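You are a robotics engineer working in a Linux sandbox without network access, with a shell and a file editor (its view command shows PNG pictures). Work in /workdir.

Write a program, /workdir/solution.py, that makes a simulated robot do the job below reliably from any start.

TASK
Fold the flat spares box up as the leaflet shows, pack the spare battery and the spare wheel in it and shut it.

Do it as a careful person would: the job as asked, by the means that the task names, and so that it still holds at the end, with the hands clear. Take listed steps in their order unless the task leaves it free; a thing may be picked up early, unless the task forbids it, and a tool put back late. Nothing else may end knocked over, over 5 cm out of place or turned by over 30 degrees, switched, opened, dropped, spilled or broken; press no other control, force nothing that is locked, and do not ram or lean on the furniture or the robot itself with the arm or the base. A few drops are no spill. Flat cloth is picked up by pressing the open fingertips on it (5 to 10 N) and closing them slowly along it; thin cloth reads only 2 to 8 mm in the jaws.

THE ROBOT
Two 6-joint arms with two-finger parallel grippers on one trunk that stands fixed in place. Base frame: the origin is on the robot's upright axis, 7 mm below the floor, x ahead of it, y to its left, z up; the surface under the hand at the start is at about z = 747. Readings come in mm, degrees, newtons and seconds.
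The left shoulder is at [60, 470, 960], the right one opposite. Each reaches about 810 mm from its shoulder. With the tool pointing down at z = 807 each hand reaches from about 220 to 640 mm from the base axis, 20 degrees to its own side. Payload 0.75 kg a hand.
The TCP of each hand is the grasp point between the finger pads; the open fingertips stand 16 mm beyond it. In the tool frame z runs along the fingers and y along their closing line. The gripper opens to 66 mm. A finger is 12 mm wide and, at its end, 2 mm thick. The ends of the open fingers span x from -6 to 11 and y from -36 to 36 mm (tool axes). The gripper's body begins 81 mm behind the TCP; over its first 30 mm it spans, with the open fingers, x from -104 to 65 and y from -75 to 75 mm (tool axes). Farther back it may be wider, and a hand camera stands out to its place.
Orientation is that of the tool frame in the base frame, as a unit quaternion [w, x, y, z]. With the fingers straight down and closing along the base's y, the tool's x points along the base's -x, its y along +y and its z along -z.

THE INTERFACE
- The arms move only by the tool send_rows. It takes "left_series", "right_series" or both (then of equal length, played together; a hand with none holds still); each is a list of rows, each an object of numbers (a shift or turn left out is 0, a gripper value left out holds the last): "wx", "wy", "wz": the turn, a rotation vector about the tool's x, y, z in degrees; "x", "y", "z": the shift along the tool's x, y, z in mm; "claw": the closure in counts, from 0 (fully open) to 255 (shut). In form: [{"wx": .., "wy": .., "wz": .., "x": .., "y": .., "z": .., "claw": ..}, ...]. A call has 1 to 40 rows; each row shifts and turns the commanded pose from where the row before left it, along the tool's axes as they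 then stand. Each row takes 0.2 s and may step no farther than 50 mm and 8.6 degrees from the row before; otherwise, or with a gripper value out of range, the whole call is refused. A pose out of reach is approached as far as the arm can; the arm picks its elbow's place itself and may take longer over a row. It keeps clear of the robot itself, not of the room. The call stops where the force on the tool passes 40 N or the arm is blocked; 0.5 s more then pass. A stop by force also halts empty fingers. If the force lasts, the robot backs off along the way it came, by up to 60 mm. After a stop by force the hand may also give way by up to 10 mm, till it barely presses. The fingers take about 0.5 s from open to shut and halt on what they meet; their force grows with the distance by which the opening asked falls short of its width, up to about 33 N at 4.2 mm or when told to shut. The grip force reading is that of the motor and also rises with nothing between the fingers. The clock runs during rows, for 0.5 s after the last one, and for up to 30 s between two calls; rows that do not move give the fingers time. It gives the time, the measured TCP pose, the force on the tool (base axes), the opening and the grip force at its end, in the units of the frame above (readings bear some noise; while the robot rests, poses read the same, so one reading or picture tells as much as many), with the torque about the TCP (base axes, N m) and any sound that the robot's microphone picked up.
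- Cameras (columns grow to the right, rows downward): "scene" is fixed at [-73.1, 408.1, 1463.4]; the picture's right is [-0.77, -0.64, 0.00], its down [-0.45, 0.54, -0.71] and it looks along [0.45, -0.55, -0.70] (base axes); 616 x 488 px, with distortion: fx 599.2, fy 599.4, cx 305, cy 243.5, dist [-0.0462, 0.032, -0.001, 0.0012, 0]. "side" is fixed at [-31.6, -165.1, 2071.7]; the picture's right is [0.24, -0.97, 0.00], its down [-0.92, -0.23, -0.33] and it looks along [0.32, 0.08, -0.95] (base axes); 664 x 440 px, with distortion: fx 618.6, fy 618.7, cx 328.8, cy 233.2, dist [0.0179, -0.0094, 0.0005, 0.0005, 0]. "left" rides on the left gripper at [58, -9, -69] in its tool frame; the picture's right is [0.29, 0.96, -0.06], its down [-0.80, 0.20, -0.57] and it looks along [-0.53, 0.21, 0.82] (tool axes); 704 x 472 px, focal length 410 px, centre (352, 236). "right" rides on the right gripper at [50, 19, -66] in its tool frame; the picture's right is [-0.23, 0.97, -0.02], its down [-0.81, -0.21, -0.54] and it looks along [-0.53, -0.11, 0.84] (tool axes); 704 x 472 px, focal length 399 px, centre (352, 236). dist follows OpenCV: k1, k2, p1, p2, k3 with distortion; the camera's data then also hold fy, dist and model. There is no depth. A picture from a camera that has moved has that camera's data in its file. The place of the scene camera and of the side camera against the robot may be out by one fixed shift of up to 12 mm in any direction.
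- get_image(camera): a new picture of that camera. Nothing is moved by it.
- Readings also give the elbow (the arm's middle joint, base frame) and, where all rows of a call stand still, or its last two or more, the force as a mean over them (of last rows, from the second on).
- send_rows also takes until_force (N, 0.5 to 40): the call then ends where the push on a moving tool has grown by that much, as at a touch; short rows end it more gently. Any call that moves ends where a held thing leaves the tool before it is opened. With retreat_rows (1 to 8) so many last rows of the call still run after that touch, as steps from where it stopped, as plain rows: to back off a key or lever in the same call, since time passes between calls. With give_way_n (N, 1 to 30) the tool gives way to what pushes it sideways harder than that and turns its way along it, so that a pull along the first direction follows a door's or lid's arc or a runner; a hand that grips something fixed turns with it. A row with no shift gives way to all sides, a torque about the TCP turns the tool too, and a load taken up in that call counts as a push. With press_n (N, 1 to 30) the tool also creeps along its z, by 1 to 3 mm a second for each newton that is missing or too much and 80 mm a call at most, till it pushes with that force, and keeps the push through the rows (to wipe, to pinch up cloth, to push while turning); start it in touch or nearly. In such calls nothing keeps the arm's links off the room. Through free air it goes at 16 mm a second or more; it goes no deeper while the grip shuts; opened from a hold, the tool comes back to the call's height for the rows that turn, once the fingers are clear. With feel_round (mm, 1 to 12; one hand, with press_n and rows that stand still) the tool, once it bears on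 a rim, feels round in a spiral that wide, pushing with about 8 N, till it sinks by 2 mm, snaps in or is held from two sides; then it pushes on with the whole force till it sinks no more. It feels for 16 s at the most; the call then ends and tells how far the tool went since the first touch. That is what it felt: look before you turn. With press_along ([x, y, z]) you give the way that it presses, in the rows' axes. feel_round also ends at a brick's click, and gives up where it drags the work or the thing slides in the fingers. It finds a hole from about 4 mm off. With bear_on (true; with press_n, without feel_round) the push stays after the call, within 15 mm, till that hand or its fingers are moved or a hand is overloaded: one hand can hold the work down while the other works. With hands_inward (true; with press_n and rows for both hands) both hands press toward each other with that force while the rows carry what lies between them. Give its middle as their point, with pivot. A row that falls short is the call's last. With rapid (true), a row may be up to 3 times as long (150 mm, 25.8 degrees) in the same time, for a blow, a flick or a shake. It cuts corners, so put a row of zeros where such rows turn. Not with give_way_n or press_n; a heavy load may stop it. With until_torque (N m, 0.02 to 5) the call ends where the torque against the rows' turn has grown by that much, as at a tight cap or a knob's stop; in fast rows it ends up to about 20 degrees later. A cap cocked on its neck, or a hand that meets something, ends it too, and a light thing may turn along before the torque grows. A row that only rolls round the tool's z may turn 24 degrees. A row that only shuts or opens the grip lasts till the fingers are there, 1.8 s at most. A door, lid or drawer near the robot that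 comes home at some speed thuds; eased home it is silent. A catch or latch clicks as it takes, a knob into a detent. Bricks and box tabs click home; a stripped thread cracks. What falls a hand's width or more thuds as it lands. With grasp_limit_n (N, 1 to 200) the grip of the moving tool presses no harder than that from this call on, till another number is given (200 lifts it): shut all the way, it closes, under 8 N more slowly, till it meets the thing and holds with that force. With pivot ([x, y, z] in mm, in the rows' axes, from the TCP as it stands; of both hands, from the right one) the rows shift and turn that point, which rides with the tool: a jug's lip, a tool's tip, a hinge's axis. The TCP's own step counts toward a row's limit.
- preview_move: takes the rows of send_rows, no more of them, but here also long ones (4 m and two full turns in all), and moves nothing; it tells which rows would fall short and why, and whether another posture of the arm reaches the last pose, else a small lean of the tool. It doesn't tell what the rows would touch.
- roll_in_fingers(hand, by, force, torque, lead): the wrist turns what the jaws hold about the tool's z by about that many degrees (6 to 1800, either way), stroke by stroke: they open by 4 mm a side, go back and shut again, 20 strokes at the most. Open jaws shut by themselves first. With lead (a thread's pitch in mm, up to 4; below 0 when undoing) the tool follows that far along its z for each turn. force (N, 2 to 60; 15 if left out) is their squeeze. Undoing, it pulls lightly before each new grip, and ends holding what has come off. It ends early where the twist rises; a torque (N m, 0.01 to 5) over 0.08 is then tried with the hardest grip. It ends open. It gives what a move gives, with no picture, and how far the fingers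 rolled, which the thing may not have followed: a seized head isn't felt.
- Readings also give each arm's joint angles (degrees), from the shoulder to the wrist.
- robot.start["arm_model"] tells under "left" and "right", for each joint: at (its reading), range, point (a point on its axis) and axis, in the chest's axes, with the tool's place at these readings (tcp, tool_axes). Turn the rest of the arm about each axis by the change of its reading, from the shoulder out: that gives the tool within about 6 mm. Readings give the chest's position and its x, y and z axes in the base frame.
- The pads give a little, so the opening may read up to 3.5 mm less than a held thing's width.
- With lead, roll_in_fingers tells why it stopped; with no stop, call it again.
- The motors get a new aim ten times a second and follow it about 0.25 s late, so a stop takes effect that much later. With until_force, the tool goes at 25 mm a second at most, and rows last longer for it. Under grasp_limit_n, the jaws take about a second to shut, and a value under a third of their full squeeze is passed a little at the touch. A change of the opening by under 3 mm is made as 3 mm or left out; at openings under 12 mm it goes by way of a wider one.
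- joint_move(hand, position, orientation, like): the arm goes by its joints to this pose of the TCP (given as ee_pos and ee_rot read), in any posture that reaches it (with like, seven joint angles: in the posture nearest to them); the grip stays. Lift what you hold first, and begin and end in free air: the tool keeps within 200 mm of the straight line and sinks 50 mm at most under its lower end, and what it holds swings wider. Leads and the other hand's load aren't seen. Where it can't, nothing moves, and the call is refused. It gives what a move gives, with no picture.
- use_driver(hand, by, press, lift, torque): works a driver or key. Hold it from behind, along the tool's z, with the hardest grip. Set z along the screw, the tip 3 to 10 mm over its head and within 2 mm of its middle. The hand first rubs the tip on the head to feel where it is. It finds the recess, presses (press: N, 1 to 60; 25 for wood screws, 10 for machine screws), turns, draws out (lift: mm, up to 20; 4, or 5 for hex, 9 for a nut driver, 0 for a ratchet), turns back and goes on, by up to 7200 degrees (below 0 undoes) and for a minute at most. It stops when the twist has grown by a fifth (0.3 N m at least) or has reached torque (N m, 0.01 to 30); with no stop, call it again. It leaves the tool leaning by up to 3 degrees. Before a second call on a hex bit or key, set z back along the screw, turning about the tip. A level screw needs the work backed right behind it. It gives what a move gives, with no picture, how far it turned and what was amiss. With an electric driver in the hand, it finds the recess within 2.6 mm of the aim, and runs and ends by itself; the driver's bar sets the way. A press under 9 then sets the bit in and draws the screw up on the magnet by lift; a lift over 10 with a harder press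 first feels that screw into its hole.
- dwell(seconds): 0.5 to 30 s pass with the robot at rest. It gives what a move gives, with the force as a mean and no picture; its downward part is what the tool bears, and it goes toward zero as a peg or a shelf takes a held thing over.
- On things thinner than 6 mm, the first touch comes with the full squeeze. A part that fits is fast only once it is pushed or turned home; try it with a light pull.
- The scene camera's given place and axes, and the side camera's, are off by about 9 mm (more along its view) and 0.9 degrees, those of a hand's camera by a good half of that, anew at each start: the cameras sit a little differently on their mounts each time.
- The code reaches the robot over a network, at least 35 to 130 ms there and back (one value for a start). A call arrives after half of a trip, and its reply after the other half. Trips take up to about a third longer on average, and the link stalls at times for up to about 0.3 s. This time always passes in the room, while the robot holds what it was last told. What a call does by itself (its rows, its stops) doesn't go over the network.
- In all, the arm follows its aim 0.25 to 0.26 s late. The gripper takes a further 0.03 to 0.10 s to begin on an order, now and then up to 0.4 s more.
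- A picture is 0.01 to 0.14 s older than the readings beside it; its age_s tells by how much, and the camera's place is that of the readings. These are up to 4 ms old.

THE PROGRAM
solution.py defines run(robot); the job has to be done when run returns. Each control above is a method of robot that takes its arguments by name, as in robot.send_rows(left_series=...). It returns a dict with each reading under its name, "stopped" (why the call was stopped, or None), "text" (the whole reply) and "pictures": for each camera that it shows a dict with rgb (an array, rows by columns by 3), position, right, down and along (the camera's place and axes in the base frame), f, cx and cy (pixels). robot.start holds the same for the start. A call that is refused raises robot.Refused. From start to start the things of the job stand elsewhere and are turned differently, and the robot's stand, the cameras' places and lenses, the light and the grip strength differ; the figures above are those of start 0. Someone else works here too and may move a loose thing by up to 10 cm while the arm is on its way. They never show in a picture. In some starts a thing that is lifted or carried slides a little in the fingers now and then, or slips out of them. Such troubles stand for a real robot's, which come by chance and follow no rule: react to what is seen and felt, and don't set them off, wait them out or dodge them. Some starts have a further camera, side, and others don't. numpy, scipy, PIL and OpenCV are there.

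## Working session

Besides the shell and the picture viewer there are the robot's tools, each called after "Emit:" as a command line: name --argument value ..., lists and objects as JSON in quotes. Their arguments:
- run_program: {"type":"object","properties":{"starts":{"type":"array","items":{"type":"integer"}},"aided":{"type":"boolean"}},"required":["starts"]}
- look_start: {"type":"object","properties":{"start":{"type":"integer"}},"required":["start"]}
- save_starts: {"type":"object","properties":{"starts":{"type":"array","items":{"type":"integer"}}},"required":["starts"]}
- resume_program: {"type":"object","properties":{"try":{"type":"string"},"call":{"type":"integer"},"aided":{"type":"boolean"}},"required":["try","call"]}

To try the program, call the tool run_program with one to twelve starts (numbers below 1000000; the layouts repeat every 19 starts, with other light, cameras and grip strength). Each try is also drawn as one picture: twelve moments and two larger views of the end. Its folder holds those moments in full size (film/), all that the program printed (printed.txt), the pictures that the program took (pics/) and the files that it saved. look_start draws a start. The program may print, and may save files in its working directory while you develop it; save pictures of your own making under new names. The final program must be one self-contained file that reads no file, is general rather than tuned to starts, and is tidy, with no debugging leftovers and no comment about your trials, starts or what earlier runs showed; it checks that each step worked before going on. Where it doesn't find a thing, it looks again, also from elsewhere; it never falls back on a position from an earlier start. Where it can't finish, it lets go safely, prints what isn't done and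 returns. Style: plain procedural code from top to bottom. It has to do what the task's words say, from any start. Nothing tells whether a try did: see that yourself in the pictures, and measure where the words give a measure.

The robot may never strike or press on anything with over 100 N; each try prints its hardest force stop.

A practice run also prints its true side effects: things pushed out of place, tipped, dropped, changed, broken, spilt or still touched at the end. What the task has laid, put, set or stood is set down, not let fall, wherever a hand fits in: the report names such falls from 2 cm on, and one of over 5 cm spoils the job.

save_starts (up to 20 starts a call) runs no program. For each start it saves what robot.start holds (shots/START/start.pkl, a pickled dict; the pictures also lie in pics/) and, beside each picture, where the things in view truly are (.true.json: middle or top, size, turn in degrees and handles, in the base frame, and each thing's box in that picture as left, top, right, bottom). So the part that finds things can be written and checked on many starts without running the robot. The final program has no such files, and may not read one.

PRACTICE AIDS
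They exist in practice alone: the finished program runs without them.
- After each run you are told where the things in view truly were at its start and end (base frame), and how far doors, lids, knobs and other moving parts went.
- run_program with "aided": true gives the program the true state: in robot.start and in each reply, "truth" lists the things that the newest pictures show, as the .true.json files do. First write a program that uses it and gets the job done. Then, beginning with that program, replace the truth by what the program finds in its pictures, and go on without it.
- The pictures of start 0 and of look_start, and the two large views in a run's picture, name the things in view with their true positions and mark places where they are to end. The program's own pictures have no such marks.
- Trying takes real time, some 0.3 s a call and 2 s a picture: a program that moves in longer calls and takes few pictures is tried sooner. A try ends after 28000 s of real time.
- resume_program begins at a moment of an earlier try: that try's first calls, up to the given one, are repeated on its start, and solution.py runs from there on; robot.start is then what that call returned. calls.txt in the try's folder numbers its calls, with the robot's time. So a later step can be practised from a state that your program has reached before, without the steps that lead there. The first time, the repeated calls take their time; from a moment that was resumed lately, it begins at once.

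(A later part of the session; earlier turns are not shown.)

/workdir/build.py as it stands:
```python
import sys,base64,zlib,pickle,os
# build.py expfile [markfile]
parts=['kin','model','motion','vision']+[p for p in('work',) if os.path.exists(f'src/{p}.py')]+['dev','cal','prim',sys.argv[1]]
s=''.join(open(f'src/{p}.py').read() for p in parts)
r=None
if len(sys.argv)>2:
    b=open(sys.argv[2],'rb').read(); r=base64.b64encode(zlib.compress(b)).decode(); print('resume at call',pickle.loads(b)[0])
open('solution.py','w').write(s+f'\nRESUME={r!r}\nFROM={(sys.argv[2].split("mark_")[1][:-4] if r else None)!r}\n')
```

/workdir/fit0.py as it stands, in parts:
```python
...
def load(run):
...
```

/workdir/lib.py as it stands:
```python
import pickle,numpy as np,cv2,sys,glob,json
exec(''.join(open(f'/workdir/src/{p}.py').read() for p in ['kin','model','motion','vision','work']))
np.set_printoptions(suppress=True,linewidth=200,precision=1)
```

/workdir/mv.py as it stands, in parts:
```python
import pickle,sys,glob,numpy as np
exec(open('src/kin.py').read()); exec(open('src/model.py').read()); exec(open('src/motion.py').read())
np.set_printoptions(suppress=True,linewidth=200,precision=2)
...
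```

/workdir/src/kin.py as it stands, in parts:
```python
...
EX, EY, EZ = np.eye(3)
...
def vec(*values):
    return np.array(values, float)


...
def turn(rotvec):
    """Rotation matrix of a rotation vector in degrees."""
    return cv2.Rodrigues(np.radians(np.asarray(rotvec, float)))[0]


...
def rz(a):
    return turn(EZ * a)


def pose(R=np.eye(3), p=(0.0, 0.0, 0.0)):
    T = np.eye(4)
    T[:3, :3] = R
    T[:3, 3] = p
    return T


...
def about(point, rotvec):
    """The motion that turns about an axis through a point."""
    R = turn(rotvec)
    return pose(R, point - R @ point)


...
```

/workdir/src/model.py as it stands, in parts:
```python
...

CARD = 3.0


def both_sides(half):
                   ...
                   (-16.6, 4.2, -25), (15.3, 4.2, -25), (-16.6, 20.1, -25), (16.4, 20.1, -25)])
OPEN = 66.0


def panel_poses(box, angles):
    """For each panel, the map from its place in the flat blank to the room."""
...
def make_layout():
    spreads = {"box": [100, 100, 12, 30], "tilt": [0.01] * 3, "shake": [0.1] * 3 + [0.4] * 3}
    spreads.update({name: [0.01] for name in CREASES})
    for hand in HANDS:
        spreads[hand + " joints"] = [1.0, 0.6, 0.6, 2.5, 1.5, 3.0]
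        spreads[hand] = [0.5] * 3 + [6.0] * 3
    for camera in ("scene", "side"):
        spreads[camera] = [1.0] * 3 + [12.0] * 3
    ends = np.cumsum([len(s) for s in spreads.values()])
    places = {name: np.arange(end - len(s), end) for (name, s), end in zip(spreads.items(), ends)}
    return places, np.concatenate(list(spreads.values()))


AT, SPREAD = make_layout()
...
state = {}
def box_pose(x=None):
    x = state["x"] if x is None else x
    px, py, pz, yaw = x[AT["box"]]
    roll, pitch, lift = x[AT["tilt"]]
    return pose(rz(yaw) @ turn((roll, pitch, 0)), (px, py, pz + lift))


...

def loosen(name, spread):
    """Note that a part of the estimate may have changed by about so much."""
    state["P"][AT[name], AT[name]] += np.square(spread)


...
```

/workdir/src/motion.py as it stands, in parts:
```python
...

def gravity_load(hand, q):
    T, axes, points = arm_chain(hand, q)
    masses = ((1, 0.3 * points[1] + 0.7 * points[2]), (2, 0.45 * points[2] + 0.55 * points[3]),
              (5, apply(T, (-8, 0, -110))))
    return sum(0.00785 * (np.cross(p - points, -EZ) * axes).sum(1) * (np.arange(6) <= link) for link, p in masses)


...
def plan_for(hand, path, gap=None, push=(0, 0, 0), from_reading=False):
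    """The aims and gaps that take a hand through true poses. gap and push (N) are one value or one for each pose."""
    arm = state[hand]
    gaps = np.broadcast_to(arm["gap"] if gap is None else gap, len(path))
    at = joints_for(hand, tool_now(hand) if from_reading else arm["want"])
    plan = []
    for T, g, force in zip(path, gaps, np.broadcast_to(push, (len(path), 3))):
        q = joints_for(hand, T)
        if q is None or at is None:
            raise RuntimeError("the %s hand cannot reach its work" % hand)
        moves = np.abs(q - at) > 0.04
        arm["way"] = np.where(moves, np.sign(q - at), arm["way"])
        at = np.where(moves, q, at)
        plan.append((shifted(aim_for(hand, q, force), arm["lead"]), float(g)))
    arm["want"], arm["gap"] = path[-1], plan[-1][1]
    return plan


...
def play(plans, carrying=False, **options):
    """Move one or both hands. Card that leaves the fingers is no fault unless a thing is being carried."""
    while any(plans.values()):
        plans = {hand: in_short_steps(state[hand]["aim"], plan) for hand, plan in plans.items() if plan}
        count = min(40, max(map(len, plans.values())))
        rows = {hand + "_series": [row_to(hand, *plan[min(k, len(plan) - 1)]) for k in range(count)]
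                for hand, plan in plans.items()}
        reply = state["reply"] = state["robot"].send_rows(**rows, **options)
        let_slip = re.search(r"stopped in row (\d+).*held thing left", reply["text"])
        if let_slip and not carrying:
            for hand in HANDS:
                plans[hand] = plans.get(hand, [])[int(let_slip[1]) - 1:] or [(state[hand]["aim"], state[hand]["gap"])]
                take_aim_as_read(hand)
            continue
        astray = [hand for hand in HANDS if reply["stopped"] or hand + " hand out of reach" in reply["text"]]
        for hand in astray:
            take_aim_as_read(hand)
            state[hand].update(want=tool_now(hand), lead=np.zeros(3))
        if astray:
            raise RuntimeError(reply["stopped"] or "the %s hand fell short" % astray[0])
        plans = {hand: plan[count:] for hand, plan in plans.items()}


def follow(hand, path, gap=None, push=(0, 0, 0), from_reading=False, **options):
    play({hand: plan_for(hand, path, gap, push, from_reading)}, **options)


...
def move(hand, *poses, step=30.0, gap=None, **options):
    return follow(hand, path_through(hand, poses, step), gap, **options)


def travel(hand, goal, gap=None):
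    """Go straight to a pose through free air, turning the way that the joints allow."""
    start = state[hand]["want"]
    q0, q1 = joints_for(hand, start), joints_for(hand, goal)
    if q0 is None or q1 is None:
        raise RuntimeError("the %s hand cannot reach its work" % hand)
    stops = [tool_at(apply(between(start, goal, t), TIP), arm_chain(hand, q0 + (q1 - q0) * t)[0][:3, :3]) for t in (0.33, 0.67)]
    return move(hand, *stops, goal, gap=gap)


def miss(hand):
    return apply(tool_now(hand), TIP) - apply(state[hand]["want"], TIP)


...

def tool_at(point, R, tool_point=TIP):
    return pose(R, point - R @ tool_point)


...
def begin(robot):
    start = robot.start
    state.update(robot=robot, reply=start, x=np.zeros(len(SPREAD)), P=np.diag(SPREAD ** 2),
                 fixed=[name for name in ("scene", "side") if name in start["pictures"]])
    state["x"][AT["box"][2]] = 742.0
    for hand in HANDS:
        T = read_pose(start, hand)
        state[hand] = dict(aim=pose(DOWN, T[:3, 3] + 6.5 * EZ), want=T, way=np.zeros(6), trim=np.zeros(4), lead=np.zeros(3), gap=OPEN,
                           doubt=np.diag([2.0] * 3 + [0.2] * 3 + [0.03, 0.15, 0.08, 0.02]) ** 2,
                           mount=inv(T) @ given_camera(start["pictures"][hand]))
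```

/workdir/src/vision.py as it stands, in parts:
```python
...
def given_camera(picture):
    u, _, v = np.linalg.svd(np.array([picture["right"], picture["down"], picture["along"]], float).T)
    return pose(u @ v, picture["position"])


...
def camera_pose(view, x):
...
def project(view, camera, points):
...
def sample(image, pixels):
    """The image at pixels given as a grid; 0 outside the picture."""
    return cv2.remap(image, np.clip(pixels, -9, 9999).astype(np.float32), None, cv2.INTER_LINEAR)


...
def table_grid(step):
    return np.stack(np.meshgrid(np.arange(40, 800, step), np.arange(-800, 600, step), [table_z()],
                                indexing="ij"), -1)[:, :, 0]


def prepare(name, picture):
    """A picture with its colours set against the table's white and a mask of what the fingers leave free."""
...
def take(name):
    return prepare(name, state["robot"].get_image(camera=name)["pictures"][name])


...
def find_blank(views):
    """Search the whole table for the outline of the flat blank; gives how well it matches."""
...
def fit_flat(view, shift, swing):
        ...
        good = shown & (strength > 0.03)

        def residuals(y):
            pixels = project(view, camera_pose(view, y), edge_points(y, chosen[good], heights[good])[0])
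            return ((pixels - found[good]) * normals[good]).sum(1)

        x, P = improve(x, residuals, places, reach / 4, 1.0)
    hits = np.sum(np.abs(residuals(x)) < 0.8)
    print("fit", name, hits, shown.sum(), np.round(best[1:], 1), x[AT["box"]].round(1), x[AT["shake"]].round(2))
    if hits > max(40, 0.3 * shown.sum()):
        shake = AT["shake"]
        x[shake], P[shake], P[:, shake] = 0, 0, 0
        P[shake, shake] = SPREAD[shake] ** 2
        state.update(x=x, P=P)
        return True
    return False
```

View /workdir/start0/pics/000_scene.png

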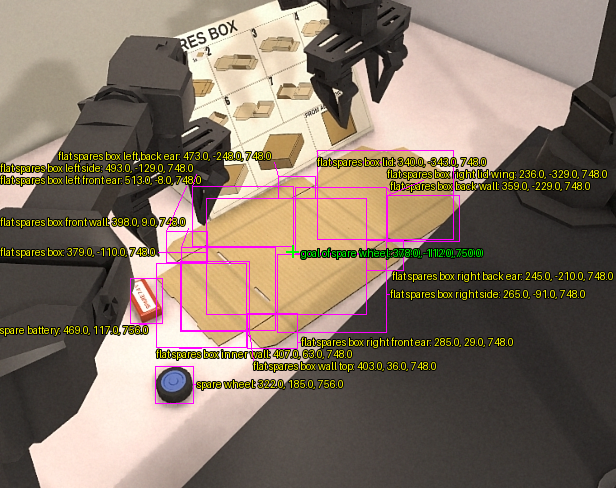

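```bash
cd /workdir && for r in 041 048 049 053; do echo "### $r"; cut -c1-150 runs/${r}_*/out.txt | head -62; done 2>/dev/null; cat plat.py | head -30; cat runs/057*/calls.txt | tail -5; ls runs/057*
```

```text
### 041
#302 under [11.9, 0.5, 0.7, 81.2, 75.7, 81.3, 79.7] [345.2  13.   -0.6] 0 | l g0/16 F[-6  3  5] m[-1  2 -2] | r g0/17 F[-1 -2 18] m[0 1 0]
#303 up 50 [43.6, 9.3, 8.3, 81.2, 75.7, 81.3, 79.7] [345.4  12.6  -0.9] 0 | l g20/0 F[ 0  2 -7] m[-1  2 -2] | r g0/16 F[-1 -2 21] m[1 0 0]
#304 up 90 [82.6, 7.7, 6.7, 79.3, 74.6, 87.8, 87.2] [345.4  12.6  -0.9] 0 | l g57/0 F[-7  7  3] m[ 1  2 -1] | r g0/16 F[-1 -2 20] m[1 0 0]
#305 over 16 [89.7, 7.4, 6.4, 79.3, 74.6, 89.9, 90.2] [345.4  12.6  -0.9] 0 | l g57/0 F[-6  9  2] m[ 1  3 -1] | r g0/16 F[-1 -4 21] m[1 0 0]
#306 over 32 [93.6, 11.8, 9.6, 79.1, 74.5, 108.8, 103.0] [345.4  12.6  -0.9] 0 | l g57/0 F[-6 10  4] m[ 1  4 -1] | r g0/16 F[-1 -2 21] m[1 0 0]
#307 over 48 [94.8, 19.4, 12.6, 78.6, 74.5, 120.6, 107.8] [345.4  12.6  -0.9] 0 | l g58/0 F[-6  8  7] m[1 2 2] | r g0/17 F[-1 -3 20] m[1 0 0]
#308 over 64 [94.8, 33.3, 12.8, 78.4, 74.3, 120.3, 107.7] [345.4  12.6  -0.9] 0 | l g58/1 F[-6  6  8] m[ 2 -1  4] | r g0/16 F[ 0  0 20] m[1 0 0]
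#309 over 80 [94.0, 49.3, 12.8, 78.3, 76.2, 111.7, 111.0] [345.4  12.6  -0.9] 0 | l g59/1 F[-5  5 10] m[ 2 -2  7] | r g0/16 F[ 0 -1 20] m[1 0 0]
#310 over 96 [93.7, 54.6, 22.1, 80.7, 80.0, 112.4, 114.9] [345.4  12.6  -0.9] 0 | l g58/0 F[-6  9 17] m[ 3 -4 11] | r g0/16 F[ 0 -2 18] m[1 0 0]
#311 down 110 [91.5, 67.4, 25.8, 86.7, 86.9, 111.9, 115.2] [345.4  12.6  -0.9] 0 | l g47/3 F[-8 11 23] m[ 2 -4 11] | r g0/16 F[ 0 -1 18] m[1 0 0]
#312 down 125 [91.5, 67.7, 27.2, 87.3, 87.7, 112.1, 115.5] [345.4  12.4  -0.9] 0 | l g42/1 F[-9 14 34] m[ 3 -6 19] | r g0/16 F[ 1 -3 18] m[1 0 0]
#313 down 140 [91.3, 58.7, 44.7, 88.5, 89.6, 110.4, 114.0] [345.6  12.4  -0.9] 0 | l g37/7 F[-14  15  32] m[ 2 -7 22] | r g0/16 F[ 0 -1 18] m[1 0 0]
#314 down 155 [88.6, 92.7, 64.6, 89.4, 89.4, 89.5, 89.5] [345.6  12.4  -0.9] 0 | l g26/2 F[-5  5  6] m[ 0 -1  0] | r g0/17 F[-1 -3 21] m[0 0 0]
#315 down 168 [88.7, 92.1, 68.7, 89.4, 89.4, 89.5, 89.5] [345.4  12.8  -0.8] 0 | l g20/11 F[-7  4  5] m[-1 -4  2] | r g0/16 F[ 0 -1 18] m[0 1 1]
#316 down 178 [88.7, 91.7, 69.4, 89.4, 89.4, 89.5, 89.5] [345.4  12.8  -0.8] 0 | l g20/21 F[-6  4  4] m[-1 -6  3] | r g0/16 F[ 0 -1 19] m[0 1 1]
#317 squeeze [88.7, 91.1, 70.2, 89.4, 89.3, 89.5, 89.5] [345.4  12.8  -0.8] 0 | l g20/20 F[-7  5  5] m[-1 -6  3] | r g0/16 F[ 0  0 19] m[0 1 1]
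#320 off [53.0, 51.5, 37.9, 81.3, 77.9, 81.8, 80.4] [345.4  12.8  -0.8] 0 | l g40/0 F[-1  1 -6] m[ 0 -1 -1] | r g0/16 F[-1 -3 17] m[0 1 1]
  T#323 end box [344.0, 12.0, 736.0] -1.0 tilt 0 inner 37.9, rim 51.4, front 52.8, far front ear 80.2, near front ear 81.6, near side 81.2, near back 
MARK front 323 t 634.6
### 048
#321 deep [88.6, 90.5, 67.1, 89.2, 89.2, None, None] [345.4  12.8  -0.8] 0 | l g27/1 F[-6  7  4] m[ 0 -1  1] | r g0/16 F[-1 -1 18] m[0 0 1]
#322 squeeze [89.9, 71.7, 108.5, 88.4, 88.4, None, None] [345.4  12.8  -0.8] 0 | l g8/19 F[  8 -11  -7] m[0 1 0] | r g0/17 F[-1 -1 19] m[0 0 0]
['stopped', 'text', 'time_s', 'left_ee_pos', 'left_ee_rot', 'left_force', 'left_mean force', 'left_torque', 'left_finger_gap', 'left_grasp_force', 'le
#324 off [89.6, 74.2, 104.6, 88.5, 88.5, None, None] [345.2  12.8  -0.6] 0 | l g30/0 F[-1  1 -7] m[ 1  4 -1] | r g0/17 F[ 0 -2 19] m[0 0 0]
MARK caught 324 t 637.2
   #330 heard: click, click
#330 press 10 [89.5, 80.7, 98.3, 88.7, 88.7, None, None] [345.2  12.8  -0.6] 0 | l g0/15 F[ 4 -2 12] m[-1 -1 -1] | r g0/16 F[ 1 -1 18] m[0 0 0]
#331 press 18 [89.5, 80.8, 98.2, 88.7, 88.7, None, None] [345.2  12.8  -0.6] 0 | l g0/15 F[ 2 -2 17] m[-1 -1 -1] | r g0/17 F[ 0  0 19] m[0 0 0]
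#332 press 26 [89.4, 83.2, 95.9, 88.8, 88.8, None, None] [345.2  12.8  -0.6] 0 | l g0/15 F[ 5 -8 24] m[-1 -1 -1] | r g0/16 F[ 1 -1 18] m[0 0 0]
#333 press 32 [89.3, 90.5, 88.6, 89.2, 89.2, None, None] [345.2  12.8  -0.6] 0 | l g0/15 F[ 11 -13  28] m[-1 -1 -2] | r g0/17 F[ 0  0 18] m[0 0 1]
#334 wait [89.3, 91.5, 87.6, 89.3, 89.3, None, None] [345.2  13.   -0.6] 0 | l g0/15 F[ 10 -12  28] m[-1  0 -2] | r g0/16 F[ 0 -2 17] m[0 1 0]
#335 off [89.4, 91.5, 87.6, 89.3, 89.3, None, None] [345.2  13.   -0.6] 0 | l g0/15 F[-1  0 -6] m[ 0 -2  0] | r g0/16 F[-1 -2 19] m[0 1 0]
#336 wait [89.4, 91.5, 87.6, 89.3, 89.3, None, None] [345.2  13.   -0.6] 0 | l g0/15 F[ 0  0 -6] m[ 0 -2  0] | r g0/16 F[-1 -1 19] m[0 1 0]
MARK front 337 t 684.4
### 049
#350 grip [6.7] [343.6  13.4  -0.9] 0 | l g9/21 F[ 2 -1 10] m[-1 -1 -1] | r g2/22 F[4 6 7] m[ 2 -1 -1]
#352 in [149.6] [341.6  12.2  -1.1] 1 | l g9/20 F[ 0 -4 11] m[-3 -2 -1] | r g2/21 F[-2 -5  0] m[1 2 1]
#355 off [84.6] [341.2  12.2  -1.2] 0 | l g9/21 F[ 1 -2 11] m[-3 -2 -1] | r g30/0 F[-1 -1 -6] m[ 0 -1  1]
#364 grip [9.2] [341.2  12.2  -1.2] 0 | l g9/21 F[ 1 -2 12] m[-3 -2 -1] | r g2/21 F[-1  0  3] m[2 2 0]
#366 in [150.6] [341.6  12.6  -0.9] 0 | l g9/21 F[ 0 -2 14] m[-2 -2 -1] | r g2/21 F[-12 -15   2] m[ 4 -1  0]
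#369 off [85.3] [341.6  13.2  -0.9] 0 | l g9/21 F[ 0 -2 13] m[-2 -2 -1] | r g30/0 F[-1 -1 -6] m[ 4  2 -1]
#373 moved [] [347.6 132.2   0.2] 0 | l g9/21 F[ 7 -8 -4] m[ 0 -2 -1] | r g30/0 F[7 9 0] m[ 3  0 -1]
MARK backears 373 t 756.3
#374 lifted [-2.2, -1.1] [346.8 135.2   0. ] 10 | l g9/21 F[ 8 -7  1] m[ 0 -1  0] | r g30/0 F[ 8  9 -1] m[ 3  0 -1]
   #377 right hand out of reach, approached as far as the arm can: row 2 (row 2: the arm would mee
   #378 right hand out of reach, approached as far as the arm can: row 2 (row 2: the arm would mee
#378 down d 21 [0.4] [346.8 135.2   0. ] 10 | l g9/21 F[ 6 -6  1] m[ 0 -1  0] | r g60/0 F[0 1 4] m[0 0 0]
   #379 right hand out of reach, approached as far as the arm can: row 1 (row 1: the arm would mee
#379 shut [0.4] [346.8 135.2   0. ] 10 | l g9/21 F[ 8 -7  1] m[ 0 -1  0] | r g47/0 F[ 0 -4  2] m[0 0 0]
   #380 right hand out of reach, approached as far as the arm can: row 1 (row 1: the arm would mee
#380 fork 24 [0.4] [346.8 135.4   0.1] 10 | l g9/21 F[ 7 -5  0] m[ 0 -1  0] | r g25/0 F[-2 -3  4] m[0 0 0]
#381 fork 57 [0.4] [346.8 135.4   0.1] 10 | l g9/21 F[ 7 -5  0] m[ 0 -1  0] | r g0/3 F[ -5 -10   0] m[1 6 3]
#382 fork 92 [0.4] [346.8 135.6   0.1] 10 | l g9/21 F[ 6 -6  0] m[ 0 -1  0] | r g0/4 F[-7 -9  1] m[1 6 3]
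#383 fork 110 [0.4] [346.8 135.6   0.1] 10 | l g9/21 F[ 8 -7  1] m[0 0 0] | r g0/4 F[ -8 -10   2] m[0 5 3]
#386 off [0.4] [346.8 135.8   0. ] 10 | l g9/21 F[ 6 -5  1] m[0 0 0] | r g30/0 F[ 1 -1 -6] m[-2  6  2]
Traceback (most recent call last):
  File "solution.py", line 748, in run
    main()
    ~~~~^^
  File "solution.py", line 910, in main
    fork('right', 'far wing', 39.6, -10, 110, -EY, 0); off_fork('right', 'far wing', 39.6, -10, 110, -EY)
    ~~~~^^^^^^^^^^^^^^^^^^^^^^^^^^^^^^^^^^^^^^^^^^^^^
  File "solution.py", line 848, in fork
    arrive(h, shifted(P(th0, t0, g0 + 24), C[:3, 0] * (-14, -14, 0)), g0 + 24); show('down d %.0f' % d, *N)
    ~~~~~~^^^^^^^^^^^^^^^^^^^^^^^^^^^^^^^^^^^^^^^^^^^^^^^^^^^^^^^^^^^^^^^^^^^^
  File "solution.py", line 807, in arrive
    travel(h, shifted(T, EZ * up), gap); move(h, shifted(T, EZ * low), step=15); settle(h, .7); move(h, T, step=4)
    ~~~~~~^^^^^^^^^^^^^^^^^^^^^^^^^^^^^
  File "solution.py", line 375, in travel
    raise RuntimeError("the %s hand cannot reach its work" % hand)
RuntimeError: the right hand cannot reach its work
### 053
#375 placed [-2.4, -1.2] [321.4  15.8   1. ] 23 | l g9/21 F[-3  8  9] m[0 1 0] | r g30/0 F[ 7  9 -1] m[ 3  0 -1]
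#383 down d 21 [0.5, -2.7, -4.4] [321.2  14.    0.6] 23 | l g9/21 F[-5  7  8] m[0 0 0] | r g66/0 F[4 2 4] m[-1  2  2]
#385 shut [8.4, -3.3, -5.0] [319.8  13.8   0. ] 23 | l g9/21 F[-4  6 10] m[ 0 -1 -1] | r g26/5 F[10  3  0] m[1 1 2]
#386 fork 31 [50.4, -3.0, -6.0] [321.2  13.4   0.8] 22 | l g9/21 F[-4  6  9] m[ 0 -1  0] | r g14/11 F[12  7  0] m[0 1 1]
#387 fork 70 [99.3, -4.6, -6.0] [325.   14.    3.2] 23 | l g9/21 F[-5  6  6] m[ 0 -1 -1] | r g3/16 F[ 8  8 -1] m[0 2 0]
#388 fork 111 [129.5, -5.3, -4.8] [323.4  13.8   2.2] 24 | l g9/21 F[-3  4  7] m[-1 -2 -1] | r g3/14 F[ 7  9 -3] m[0 1 1]
#389 fork 130 [133.5, -4.7, -4.8] [321.2  12.8   1.4] 24 | l g9/21 F[-4  2  6] m[-1 -2 -1] | r g2/14 F[ 8  7 -4] m[1 0 2]
#392 off [70.8, -2.4, -4.7] [321.2  12.8   1.4] 23 | l g9/21 F[-4  4  6] m[-1 -2 -1] | r g30/0 F[-2  0 -6] m[1 1 1]
#394 placed [-4.3, -2.4] [356.2  13.8   0. ] 24 | l g9/21 F[-8  6  8] m[-4 -2 -1] | r g30/0 F[-2 -1 -6] m[1 1 2]
#402 down d 21 [0.4, -4.2, -6.4] [356.8  13.8   0. ] 24 | l g9/21 F[-8  4  8] m[-3 -2 -1] | r g66/0 F[1 1 5] m[1 0 1]
#404 shut [7.2, -4.5, -6.3] [358.4  14.    0.5] 23 | l g9/21 F[-6  4  6] m[-2 -2 -1] | r g25/4 F[-2 -2  0] m[-1 -1  2]
#405 fork 30 [38.9, -3.8, -6.8] [358.4  13.8   0.3] 22 | l g9/21 F[-7  6  8] m[-2 -1 -1] | r g19/9 F[ -7 -11   1] m[ 2 -1  0]
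#406 fork 70 [90.4, -4.2, -6.6] [355.4  14.   -1.7] 22 | l g9/21 F[-6  6  6] m[-2 -1 -1] | r g6/12 F[-7 -5  0] m[ 2  0 -1]
#407 fork 111 [129.9, -4.5, -5.2] [354.4  14.   -2.4] 23 | l g9/21 F[-6  4  6] m[-2 -1 -1] | r g2/20 F[-9 -4  0] m[ 0  1 -2]
#408 fork 130 [133.5, -4.9, -5.2] [356.   14.   -1.3] 23 | l g9/21 F[-4  4  6] m[-2 -2 -1] | r g2/21 F[-11  -6   2] m[-1  0  0]
#411 off [71.0, -3.4, -4.1] [357.2  14.   -0.6] 23 | l g9/21 F[-4  5  6] m[-1 -1 -1] | r g30/0 F[ 1 -1 -7] m[ 0  0 -1]
#419 down d 21 [0.1, -4.1, -5.7] [357.4  14.   -0.5] 23 | l g9/21 F[-4  4  6] m[-1 -1 -1] | r g66/0 F[2 1 4] m[0 0 3]
#421 shut [7.9, -5.5, -6.3] [357.8  14.8  -0.6] 23 | l g9/21 F[-6  6  8] m[-1 -1 -1] | r g28/5 F[-4 -7  3] m[ 0 -4  1]
#422 fork 27 [45.1, -4.2, -7.5] [358.2  14.6  -0.5] 23 | l g9/21 F[-5  4  8] m[-1  0 -1] | r g16/5 F[-8 -6  0] m[ 1 -1  2]
#423 fork 63 [80.4, -2.0, -6.1] [356.8  13.   -0.6] 21 | l g9/20 F[-4  1  5] m[-2 -1 -1] | r g8/14 F[-7 -3 -1] m[-1  6  1]
#424 fork 102 [113.7, -1.5, -5.1] [356.2  12.   -0.6] 21 | l g9/20 F[-5  1  5] m[-3 -2 -1] | r g4/21 F[-6 -3  0] m[-2  5  0]
#425 fork 120 [124.0, -1.5, -5.1] [356.2  12.2  -0.6] 21 | l g9/21 F[-4  2  4] m[-3 -2 -1] | r g2/21 F[-7 -8  2] m[-1  1  1]
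#429 off [72.3, -3.1, -4.6] [357.4  13.2  -0.3] 22 | l g9/21 F[-4  3  5] m[-2 -2 -2] | r g30/0 F[-1  0 -6] m[0 0 2]
#431 placed [0.0, 0.0] [359.8 103.6   0.5] 0 | l g8/21 F[ 6 -6 -7] m[ 0 -2 -3] | r g30/0 F[ 0  0 -7] m[0 0 3]
MARK forked 434 t 850.4
#447 135 [125.8] [360.2 103.6   0.5] 0 | l g0/17 F[-3  6 17] m[ 1 -1  0] | r g0/16 F[-9 -6  6] m[-3  1  2]
#448 145 [139.9, None, 84.6] [360.2 103.6   0.5] 0 | l g0/16 F[-4  6 17] m[ 0 -1  0] | r g0/16 F[-8 -5  8] m[-4  0 -1]
#449 152 [149.9, None, 84.6] [360.2 103.6   0.5] 0 | l g0/17 F[-5  6 18] m[ 0 -1  0] | r g0/17 F[-7 -3  7] m[-4  0 -2]
#450 157 [157.3, None, 84.6] [360.2 103.6   0.5] 0 | l g0/16 F[-5  6 18] m[ 0 -1  0] | r g0/16 F[-6 -3  9] m[-5 -2 -3]
#451 held [158.4] [359.8 103.6   0.5] 0 | l g0/17 F[-3  7 18] m[ 0 -1  0] | r g0/16 F[-5 -2  8] m[-5 -2 -3]
#453 off [93.9, None, 84.6] [359.8 103.6   0.5] 0 | l g0/16 F[-5  8 19] m[ 0 -1  0] | r g0/17 F[-1 -1 -7] m[-1 -1  0]
#461 135 [122.0] [359.8 103.6   0.5] 0 | l g0/16 F[-4  9 19] m[ 0 -1  0] | r g0/16 F[14  7 -1] m[ 6 -1  6]
#462 145 [139.5, None, 85.3] [360.  103.6   0.5] 0 | l g0/17 F[-4  7 20] m[ 0 -1  0] | r g0/17 F[14  9  1] m[ 2 -2  4]
#463 152 [161.3, None, 85.3] [360.  103.6   0.5] 0 | l g0/16 F[-4  7 19] m[ 0 -1  0] | r g0/16 F[6 3 6] m[-3 -3 -3]
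#464 157 [172.0, None, 85.3] [359.8 103.6   0.5] 0 | l g0/16 F[-3  6 19] m[ 0 -1  0] | r g0/17 F[6 4 8] m[-5 -4 -6]
#465 held [172.0] [359.8 103.6   0.5] 0 | l g0/17 F[-4  7 19] m[ 0 -1  0] | r g0/16 F[7 3 8] m[-5 -4 -7]
#467 off [102.0, None, 85.3] [359.8 103.6   0.5] 0 | l g0/16 F[-4  8 19] m[ 0 -1  0] | r g0/16 F[-2 -1 -6] m[-1 -1  2]
  T#469 end box [359.0, 106.0, 736.0] 0.0 tilt 0 far wing 102.0, far back ear 85.3, near back ear 84.6, near wing 93.9, flap 72.2, far side 89.5, near
MARK wings 470 t 914.1
import pickle,numpy as np,cv2
exec(''.join(open(f'src/{p}.py').read() for p in ['kin','model','motion','vision']))
o=[]
for s in (15,16,12):
    S=pickle.load(open(f'shots/{s}/start.pkl','rb'));v=S['pictures']['scene'];im=v['rgb'].copy()
    im=((im/255.)**.6*255).astype(np.uint8)
    for x,z,c in((200,833,(255,0,0)),(200,783,(0,255,0))):
        for y in range(-610,611,20):
            cv2.circle(im,tuple(project(v,given_camera(v),vec(x,y,z)).round().astype(int)),1,c,-1)
    o.append(im)
cv2.imwrite('pics/a.png',np.hstack(o)[...,::-1])
518 1007.1 s send_rows
519 1027.8 s dwell
520 1048.4 s dwell
521 1069.0 s dwell
522 1069.2 s get_image
calls.txt
film
film.png
log.pkl
mark_over.pkl
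mark_shut.pkl
moves.pkl
out.txt
pics
printed.txt
solution.py
```

```bash
cd /workdir && ls runs/057*/pics runs/056*/pics | head -20; cat runs/057*/pics/*.json | head -c 600; echo; cat > it0.py <<'E'
from lib import *
crops=[]
for s in sorted(int(p.split('/')[1]) for p in glob.glob('shots/*/start.pkl')):
    S=pickle.load(open(f'shots/{s}/start.pkl','rb'))
    line=[s]
    for f in sorted(glob.glob(f'shots/{s}/pics/*.true.json')):
        cam=f.split('_')[-1].split('.')[0]
        T=json.load(open(f)); T=T if isinstance(T,list) else T.get('things',T)
        for t in T:
            if t['name'] in('spare battery','spare wheel') and cam=='left':
                b=[v for k,v in t.items() if 'box' in k or 'pic' in k][0]
                cx,cy=(b[0]+b[2])/2,(b[1]+b[3])/2
                crops.append(cv2.getRectSubPix(S['pictures'][cam]['rgb'],(120,120),(cx,cy)))
            if cam=='scene' and t['name'] in('spare battery','spare wheel','flat spares box'): line.append(t.get('size'))
    if s<12: print(line)
crops=crops[:40]
while len(crops)%10: crops.append(crops[0]*0)
cv2.imwrite('m.png',np.vstack([np.hstack(crops[i:i+10]) for i in range(0,len(crops),10)])[...,::-1])
E
python3 it0.py
```

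```text
runs/056_start10/pics:
533_side.json
533_side.png
544_side.json
544_side.png
548_side.json
548_side.png
554_scene.json
554_scene.png
555_side.json
555_side.png
582_side.json
582_side.png
601_side.json
601_side.png
626_scene.json
626_scene.png

runs/057_start10/pics:
533_side.json
{"position": [26.5, -119.7, 2046.5], "right": [-0.1638, -0.9865, 0.0], "down": [-0.9485, 0.1575, -0.2748], "along": [0.2711, -0.045, -0.9615], "f": 624.8, "cx": 347.6, "cy": 233.2, "fy": 624.4, "dist": [-0.005, -0.0054, 0.0001, 0.0015, 0], "model": "radial", "age_s": 0.098}{"position": [26.5, -119.7, 2046.5], "right": [-0.1638, -0.9865, 0.0], "down": [-0.9485, 0.1575, -0.2748], "along": [0.2711, -0.045, -0.9615], "f": 624.8, "cx": 347.6, "cy": 233.2, "fy": 624.4, "dist": [-0.005, -0.0054, 0.0001, 0.0015, 0], "model": "radial", "age_s": 0.114}{"position": [26.5, -119.7, 2046.5], "right": [-0.16
[0, [183.0, 193.0, 3.0], [70.0, 34.0, 19.0], [48.0, 48.0, 19.0]]
[1, [183.0, 193.0, 3.0], [70.0, 34.0, 19.0], [48.0, 48.0, 19.0]]
[2, [183.0, 193.0, 3.0], [70.0, 34.0, 19.0], [54.0, 54.0, 19.0]]
[3, [183.0, 193.0, 3.0], [70.0, 34.0, 19.0], [55.0, 55.0, 17.0]]Traceback (most recent call last):
  File "/workdir/it0.py", line 11, in <module>
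    b=[v for k,v in t.items() if 'box' in k or 'pic' in k][0]
      ~~~~~~~~~~~~~~~~~~~~~~~~~~~~~~~~~~~~~~~~~~~~~~~~~~~~^^^
IndexError: list index out of range
```

View /workdir/m.png

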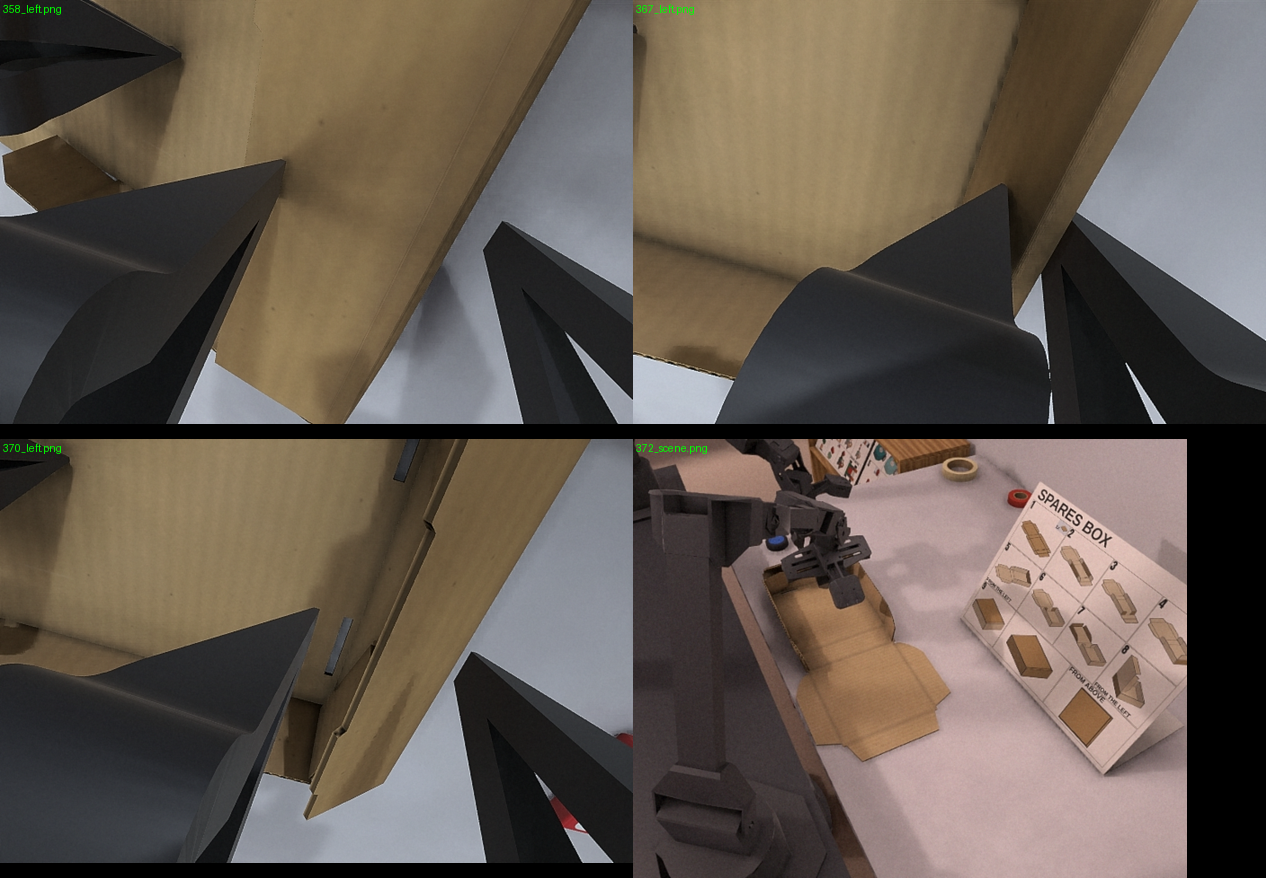

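```bash
cd /workdir && cat > it0.py <<'E'
from lib import *
crops=[];sizes=set();others={}
for s in sorted(int(p.split('/')[1]) for p in glob.glob('shots/*/start.pkl')):
    S=pickle.load(open(f'shots/{s}/start.pkl','rb'))
    for f in sorted(glob.glob(f'shots/{s}/pics/*.true.json')):
        cam=f.split('_')[-1].split('.')[0]
        T=json.load(open(f)); T=T if isinstance(T,list) else T.get('things',T)
        for t in T:
            if t['name'] in('spare battery','spare wheel') and cam=='left':
                v=S['pictures'][cam]; cx,cy=project(v,given_camera(v),vec(*t['centre']))
                crops.append(cv2.getRectSubPix(v['rgb'],(120,120),(float(cx),float(cy))))
            if t['name'] in('spare battery','spare wheel','flat spares box'): sizes.add((t['name'],*t.get('size',[])))
            elif not t['name'].startswith('flat spares') and s<19: others[(s,t['name'])]=t.get('centre',t.get('top'))
print(sorted(sizes))
for k,v in others.items():
    if v and v[0]<680 and -650<v[1]<520: print(k,v,end='; ')
crops=crops[:40]
while len(crops)%10: crops.append(crops[0]*0)
cv2.imwrite('m.png',np.vstack([np.hstack(crops[i:i+10]) for i in range(0,len(crops),10)])[...,::-1])
E
python3 it0.py
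```

```text
[('flat spares box', 183.0, 193.0, 3.0), ('spare battery', 70.0, 34.0, 19.0), ('spare wheel', 48.0, 48.0, 19.0), ('spare wheel', 49.0, 49.0, 17.0), ('spare wheel', 49.0, 49.0, 18.0), ('spare wheel', 50.0, 50.0, 19.0), ('spare wheel', 51.0, 51.0, 17.0), ('spare wheel', 51.0, 51.0, 18.0), ('spare wheel', 51.0, 51.0, 19.0), ('spare wheel', 53.0, 53.0, 17.0), ('spare wheel', 53.0, 53.0, 18.0), ('spare wheel', 53.0, 53.0, 19.0), ('spare wheel', 54.0, 54.0, 17.0), ('spare wheel', 54.0, 54.0, 19.0), ('spare wheel', 55.0, 55.0, 17.0), ('spare wheel', 56.0, 56.0, 19.0)]
(8, 'spares box leaflet') [628.0, -43.0, 883.0]; (9, 'spares box leaflet') [658.0, -120.0, 867.0]; (12, 'spares box leaflet') [619.0, -242.0, 876.0]; (13, 'spares box leaflet') [643.0, -308.0, 870.0]; (15, 'spares box leaflet') [645.0, -188.0, 872.0]; (16, 'spares box leaflet') [655.0, -278.0, 876.0]; (17, 'spares box leaflet') [591.0, -304.0, 877.0]; (18, 'spares box leaflet') [629.0, -129.0, 867.0]; 
```

View /workdir/m.png

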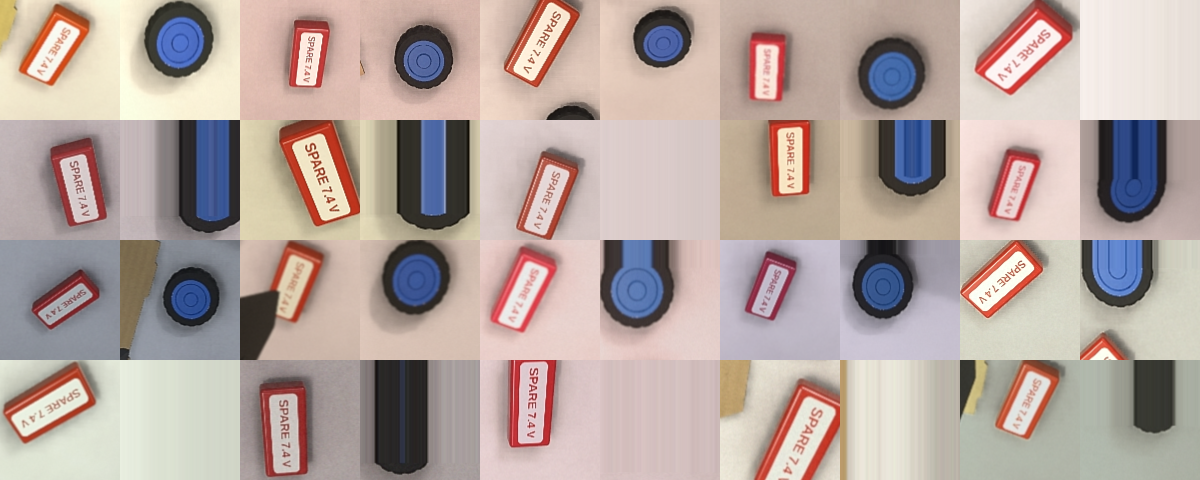

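```bash
cd /workdir && mkdir -p old && cp -r src old/src_a && cp build.py old/ && rm src/exp*.py src/cal.py src/prim.py && python3 - <<'E'
import re
m=open('src/model.py').read()
m=m.replace('"tilt": [0.01] * 3,','"pitch": [0.01],')
m=m.replace('''    roll, pitch, lift = x[AT["tilt"]]
    return pose(rz(yaw) @ turn((roll, pitch, 0)), (px, py, pz + lift))
''','''    return pose(rz(yaw), (px, py, pz)) @ about(FRONT_EDGE, -EX * x[AT["pitch"][0]])
''')
m=m.replace('CARD = 3.0\n','CARD = 3.0\nFRONT_EDGE = vec(0, 98, 0)\n')
m=m.replace('''def loosen(name''','''def box_place():
    """The box's x, y and turn."""
    return state["x"][AT["box"][[0, 1, 3]]]


def loosen(name''')
open('src/model.py','w').write(m)
m=open('src/motion.py').read()
m=m.replace('''def gravity_load(''','''def check(condition, fault):
    if not condition:
        raise RuntimeError(fault)


def command(control, **arguments):
    """Call one of the robot's controls and count the clicks that it heard."""
    reply = getattr(state["robot"], control)(**arguments)
    state["clicks"] += "".join(re.findall(r"heard: .*", reply["text"])).count("click")
    return reply


def wait(seconds):
    state["reply"] = command("dwell", seconds=seconds)


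def gravity_load(''',1)
m=m.replace('state["robot"].send_rows(**rows, **options)','command("send_rows", **rows, **options)')
m=m.replace('''        if q is None or at is None:
            raise RuntimeError("the %s hand cannot reach its work" % hand)
''','''        check(q is not None and at is not None, "the %s hand cannot reach its work" % hand)
''')
m=m.replace('''    if q0 is None or q1 is None:
        raise RuntimeError("the %s hand cannot reach its work" % hand)
''','''    check(q0 is not None and q1 is not None, "the %s hand cannot reach its work" % hand)
''')
m=m.replace('return follow(','follow(').replace('    return move(hand, *stops','    move(hand, *stops')
m=m.replace('''def tool_at(''','''def insist(hand, T, **options):
    """Against a load, aim beyond a pose by as much as the hand now falls short."""
    state[hand]["lead"] = np.clip(state[hand]["lead"] - 0.8 * miss(hand), -14, 14)
    move(hand, T, T, step=4, **options)


def ease(hand):
    state[hand]["lead"] = np.zeros(3)


def tool_at(''',1)
m=m.replace('P=np.diag(SPREAD ** 2),','P=np.diag(SPREAD ** 2), clicks=0, items={},')
m=m.replace('gap=OPEN,\n','gap=OPEN, grip=None,\n')
open('src/motion.py','w').write(m)
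m=open('src/vision.py').read()
m=m.replace('state["robot"].get_image(camera=name)','command("get_image", camera=name)')
m+='''

def spot(view, item):
    """Look for the battery's red case or the wheel's blue hub and note its middle and turn; tells if it was seen."""
    step = 1.5
    grid = table_grid(step) + ITEM_HEIGHT * EZ
    pixels = project(view, camera_pose(view, state["x"]), grid)
    red, green, blue = np.moveaxis(sample(view["colour"], pixels), 2, 0)
    if item == "battery":
        mask, shortest, longest = (green < 0.6 * red) & (blue < 0.75 * red) & (red > 0.2), (62, 17), (100, 56)
    else:
        mask, shortest, longest = (red < 0.62 * blue) & (blue > 0.22), (24, 21), (46, 44)
    mask = cv2.morphologyEx(mask.astype(np.uint8), cv2.MORPH_CLOSE, np.ones((3, 3)))
    last, found = state["items"].get(item, box_place()), []
    for contour in cv2.findContours(mask, cv2.RETR_EXTERNAL, cv2.CHAIN_APPROX_NONE)[0]:
        hull = cv2.convexHull(grid[contour[:, 0, 1], contour[:, 0, 0], :2].astype(np.float32))
        middle, size, yaw = cv2.minAreaRect(hull)
        yaw += 90 * (size[0] < size[1])
        size = np.sort(size)[::-1] + step
        oblong = size[0] > 1.35 * size[1]
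        if np.all((size > shortest) & (size < longest)) and oblong == (item == "battery") \\
                and cv2.contourArea(hull) > 0.6 * size.prod():
            found.append(vec(*middle, ((yaw + 90) % 180 - 90) * oblong))
    if found:
        state["items"][item] = min(found, key=lambda place: np.linalg.norm((place - last)[:2]))
    return bool(found)
'''
open('src/vision.py','w').write(m)
m=open('src/model.py').read()
m=m.replace('OPEN = 66.0\n','OPEN = 66.0\nITEMS = ("battery", "wheel")\nITEM_HEIGHT = 19.0\n')
open('src/model.py','w').write(m)
E
cat > it1.py <<'E'
import pickle,numpy as np,cv2,sys,glob,json
exec(''.join(open(f'/workdir/src/{p}.py').read() for p in ['kin','model','motion','vision']).replace('    print("fit"','    #'))
np.set_printoptions(suppress=True,linewidth=200,precision=0)
class R: pass
for s in sorted(int(p.split('/')[1]) for p in glob.glob('shots/*/start.pkl')):
    r=R(); r.start=S=pickle.load(open(f'shots/{s}/start.pkl','rb')); begin(r)
    tr={}
    for f in sorted(glob.glob(f'shots/{s}/pics/*.true.json')):
        T=json.load(open(f)); T=T if isinstance(T,list) else T.get('things',T)
        tr.update({t['name']:t for t in T})
    V={n:prepare(n,p) for n,p in S['pictures'].items()}
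    find_blank([V[n] for n in state['fixed']])
    out=[]
    for it in ITEMS:
        t=tr.get('spare '+it)
        for n in state['fixed']+['left']:
            state['items'].pop(it,None)
            ok=spot(V[n],it)
            out.append(n[:2]+':'+('-' if not ok else '%d/%d'%(np.linalg.norm(state['items'][it][:2]-t['centre'][:2]),(state['items'][it][2]-t.get('yaw',0)+90)%180-90 if it=='battery' else 0) if t else '?'))
        out.append('|')
    print(s,*out)
E
python3 it1.py
```

```text
0 sc:19/0 si:- le:15/0 | sc:24/0 si:18/0 le:11/0 |
1 sc:12/-1 si:- le:17/2 | sc:22/0 si:- le:5/0 |
2 sc:- si:- le:16/1 | sc:- si:12/0 le:20/0 |
3 sc:27/-21 si:- le:12/-3 | sc:8/0 si:- le:12/0 |
4 sc:10/1 si:9/0 le:13/3 | sc:14/0 si:7/0 le:- |
5 sc:11/-1 si:11/0 le:16/-2 | sc:15/0 si:- le:- |
6 sc:21/-4 si:- le:18/3 | sc:3/0 si:20/0 le:- |
7 sc:11/0 si:11/0 le:14/1 | sc:34/0 si:11/0 le:- |
8 sc:19/0 si:11/0 le:22/0 | sc:23/0 si:- le:- |
9 sc:19/0 si:- le:10/0 | sc:- si:5/0 le:- |
10 sc:49/4 si:- le:11/-2 | sc:28/0 si:5/0 le:12/0 |
11 sc:- si:- le:22/0 | sc:582/0 si:16/0 le:15/0 |
12 sc:4/-15 si:6/0 le:19/1 | sc:20/0 si:9/0 le:18/0 |
13 sc:22/-17 si:- le:22/1 | sc:1/0 si:12/0 le:18/0 |
14 sc:- si:9/0 le:26/2 | sc:- si:8/0 le:- |
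15 sc:13/0 si:- le:18/0 | sc:14/0 si:14/0 le:- |
16 sc:20/1 si:19/-13 le:13/0 | sc:23/0 si:11/0 le:- |
17 sc:5/1 si:7/0 le:18/1 | sc:7/0 si:9/0 le:- |
18 sc:13/-1 si:13/-1 le:15/-6 | sc:8/0 si:16/0 le:- |
19 sc:20/20 si:10/-19 le:23/0 | sc:- si:27/0 le:- |
20 sc:24/-22 si:17/-2 le:28/2 | sc:46/0 si:16/0 le:14/0 |
22 sc:23/-19 si:12/1 le:10/-2 | sc:18/0 si:14/0 le:5/0 |
23 sc:24/12 si:- le:17/3 | sc:- si:10/0 le:- |
24 sc:30/18 si:5/-23 le:15/-2 | sc:40/0 si:- le:- |
25 sc:20/1 si:16/0 le:40/4 | sc:10/0 si:21/0 le:30/0 |
26 sc:17/1 si:2/0 le:- | sc:6/0 si:3/0 le:- |
27 sc:35/29 si:13/0 le:- | sc:9/0 si:- le:- |
28 sc:7/0 si:15/0 le:18/0 | sc:- si:15/0 le:- |
29 sc:27/0 si:29/3 le:11/-3 | sc:21/0 si:13/0 le:- |
30 sc:6/0 si:4/-18 le:21/0 | sc:9/0 si:12/0 le:- |
31 sc:17/0 si:10/0 le:11/1 | sc:17/0 si:- le:- |
32 sc:10/0 si:3/0 le:16/2 | sc:9/0 si:2/0 le:- |
33 sc:8/0 si:3/0 le:35/2 | sc:3/0 si:6/0 le:30/0 |
34 sc:29/0 si:- le:14/0 | sc:27/0 si:8/0 le:- |
35 sc:23/-18 si:15/0 le:14/0 | sc:42/0 si:14/0 le:- |
36 sc:- si:- le:12/2 | sc:8/0 si:10/0 le:- |
37 sc:24/-1 si:16/-1 le:12/-6 | sc:21/0 si:10/0 le:- |
38 sc:21/0 si:- le:5/0 | sc:19/0 si:- le:4/0 |
39 sc:49/-20 si:- le:19/1 | sc:29/0 si:- le:7/0 |
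40 sc:- si:- le:24/0 | sc:- si:8/0 le:27/0 |
```

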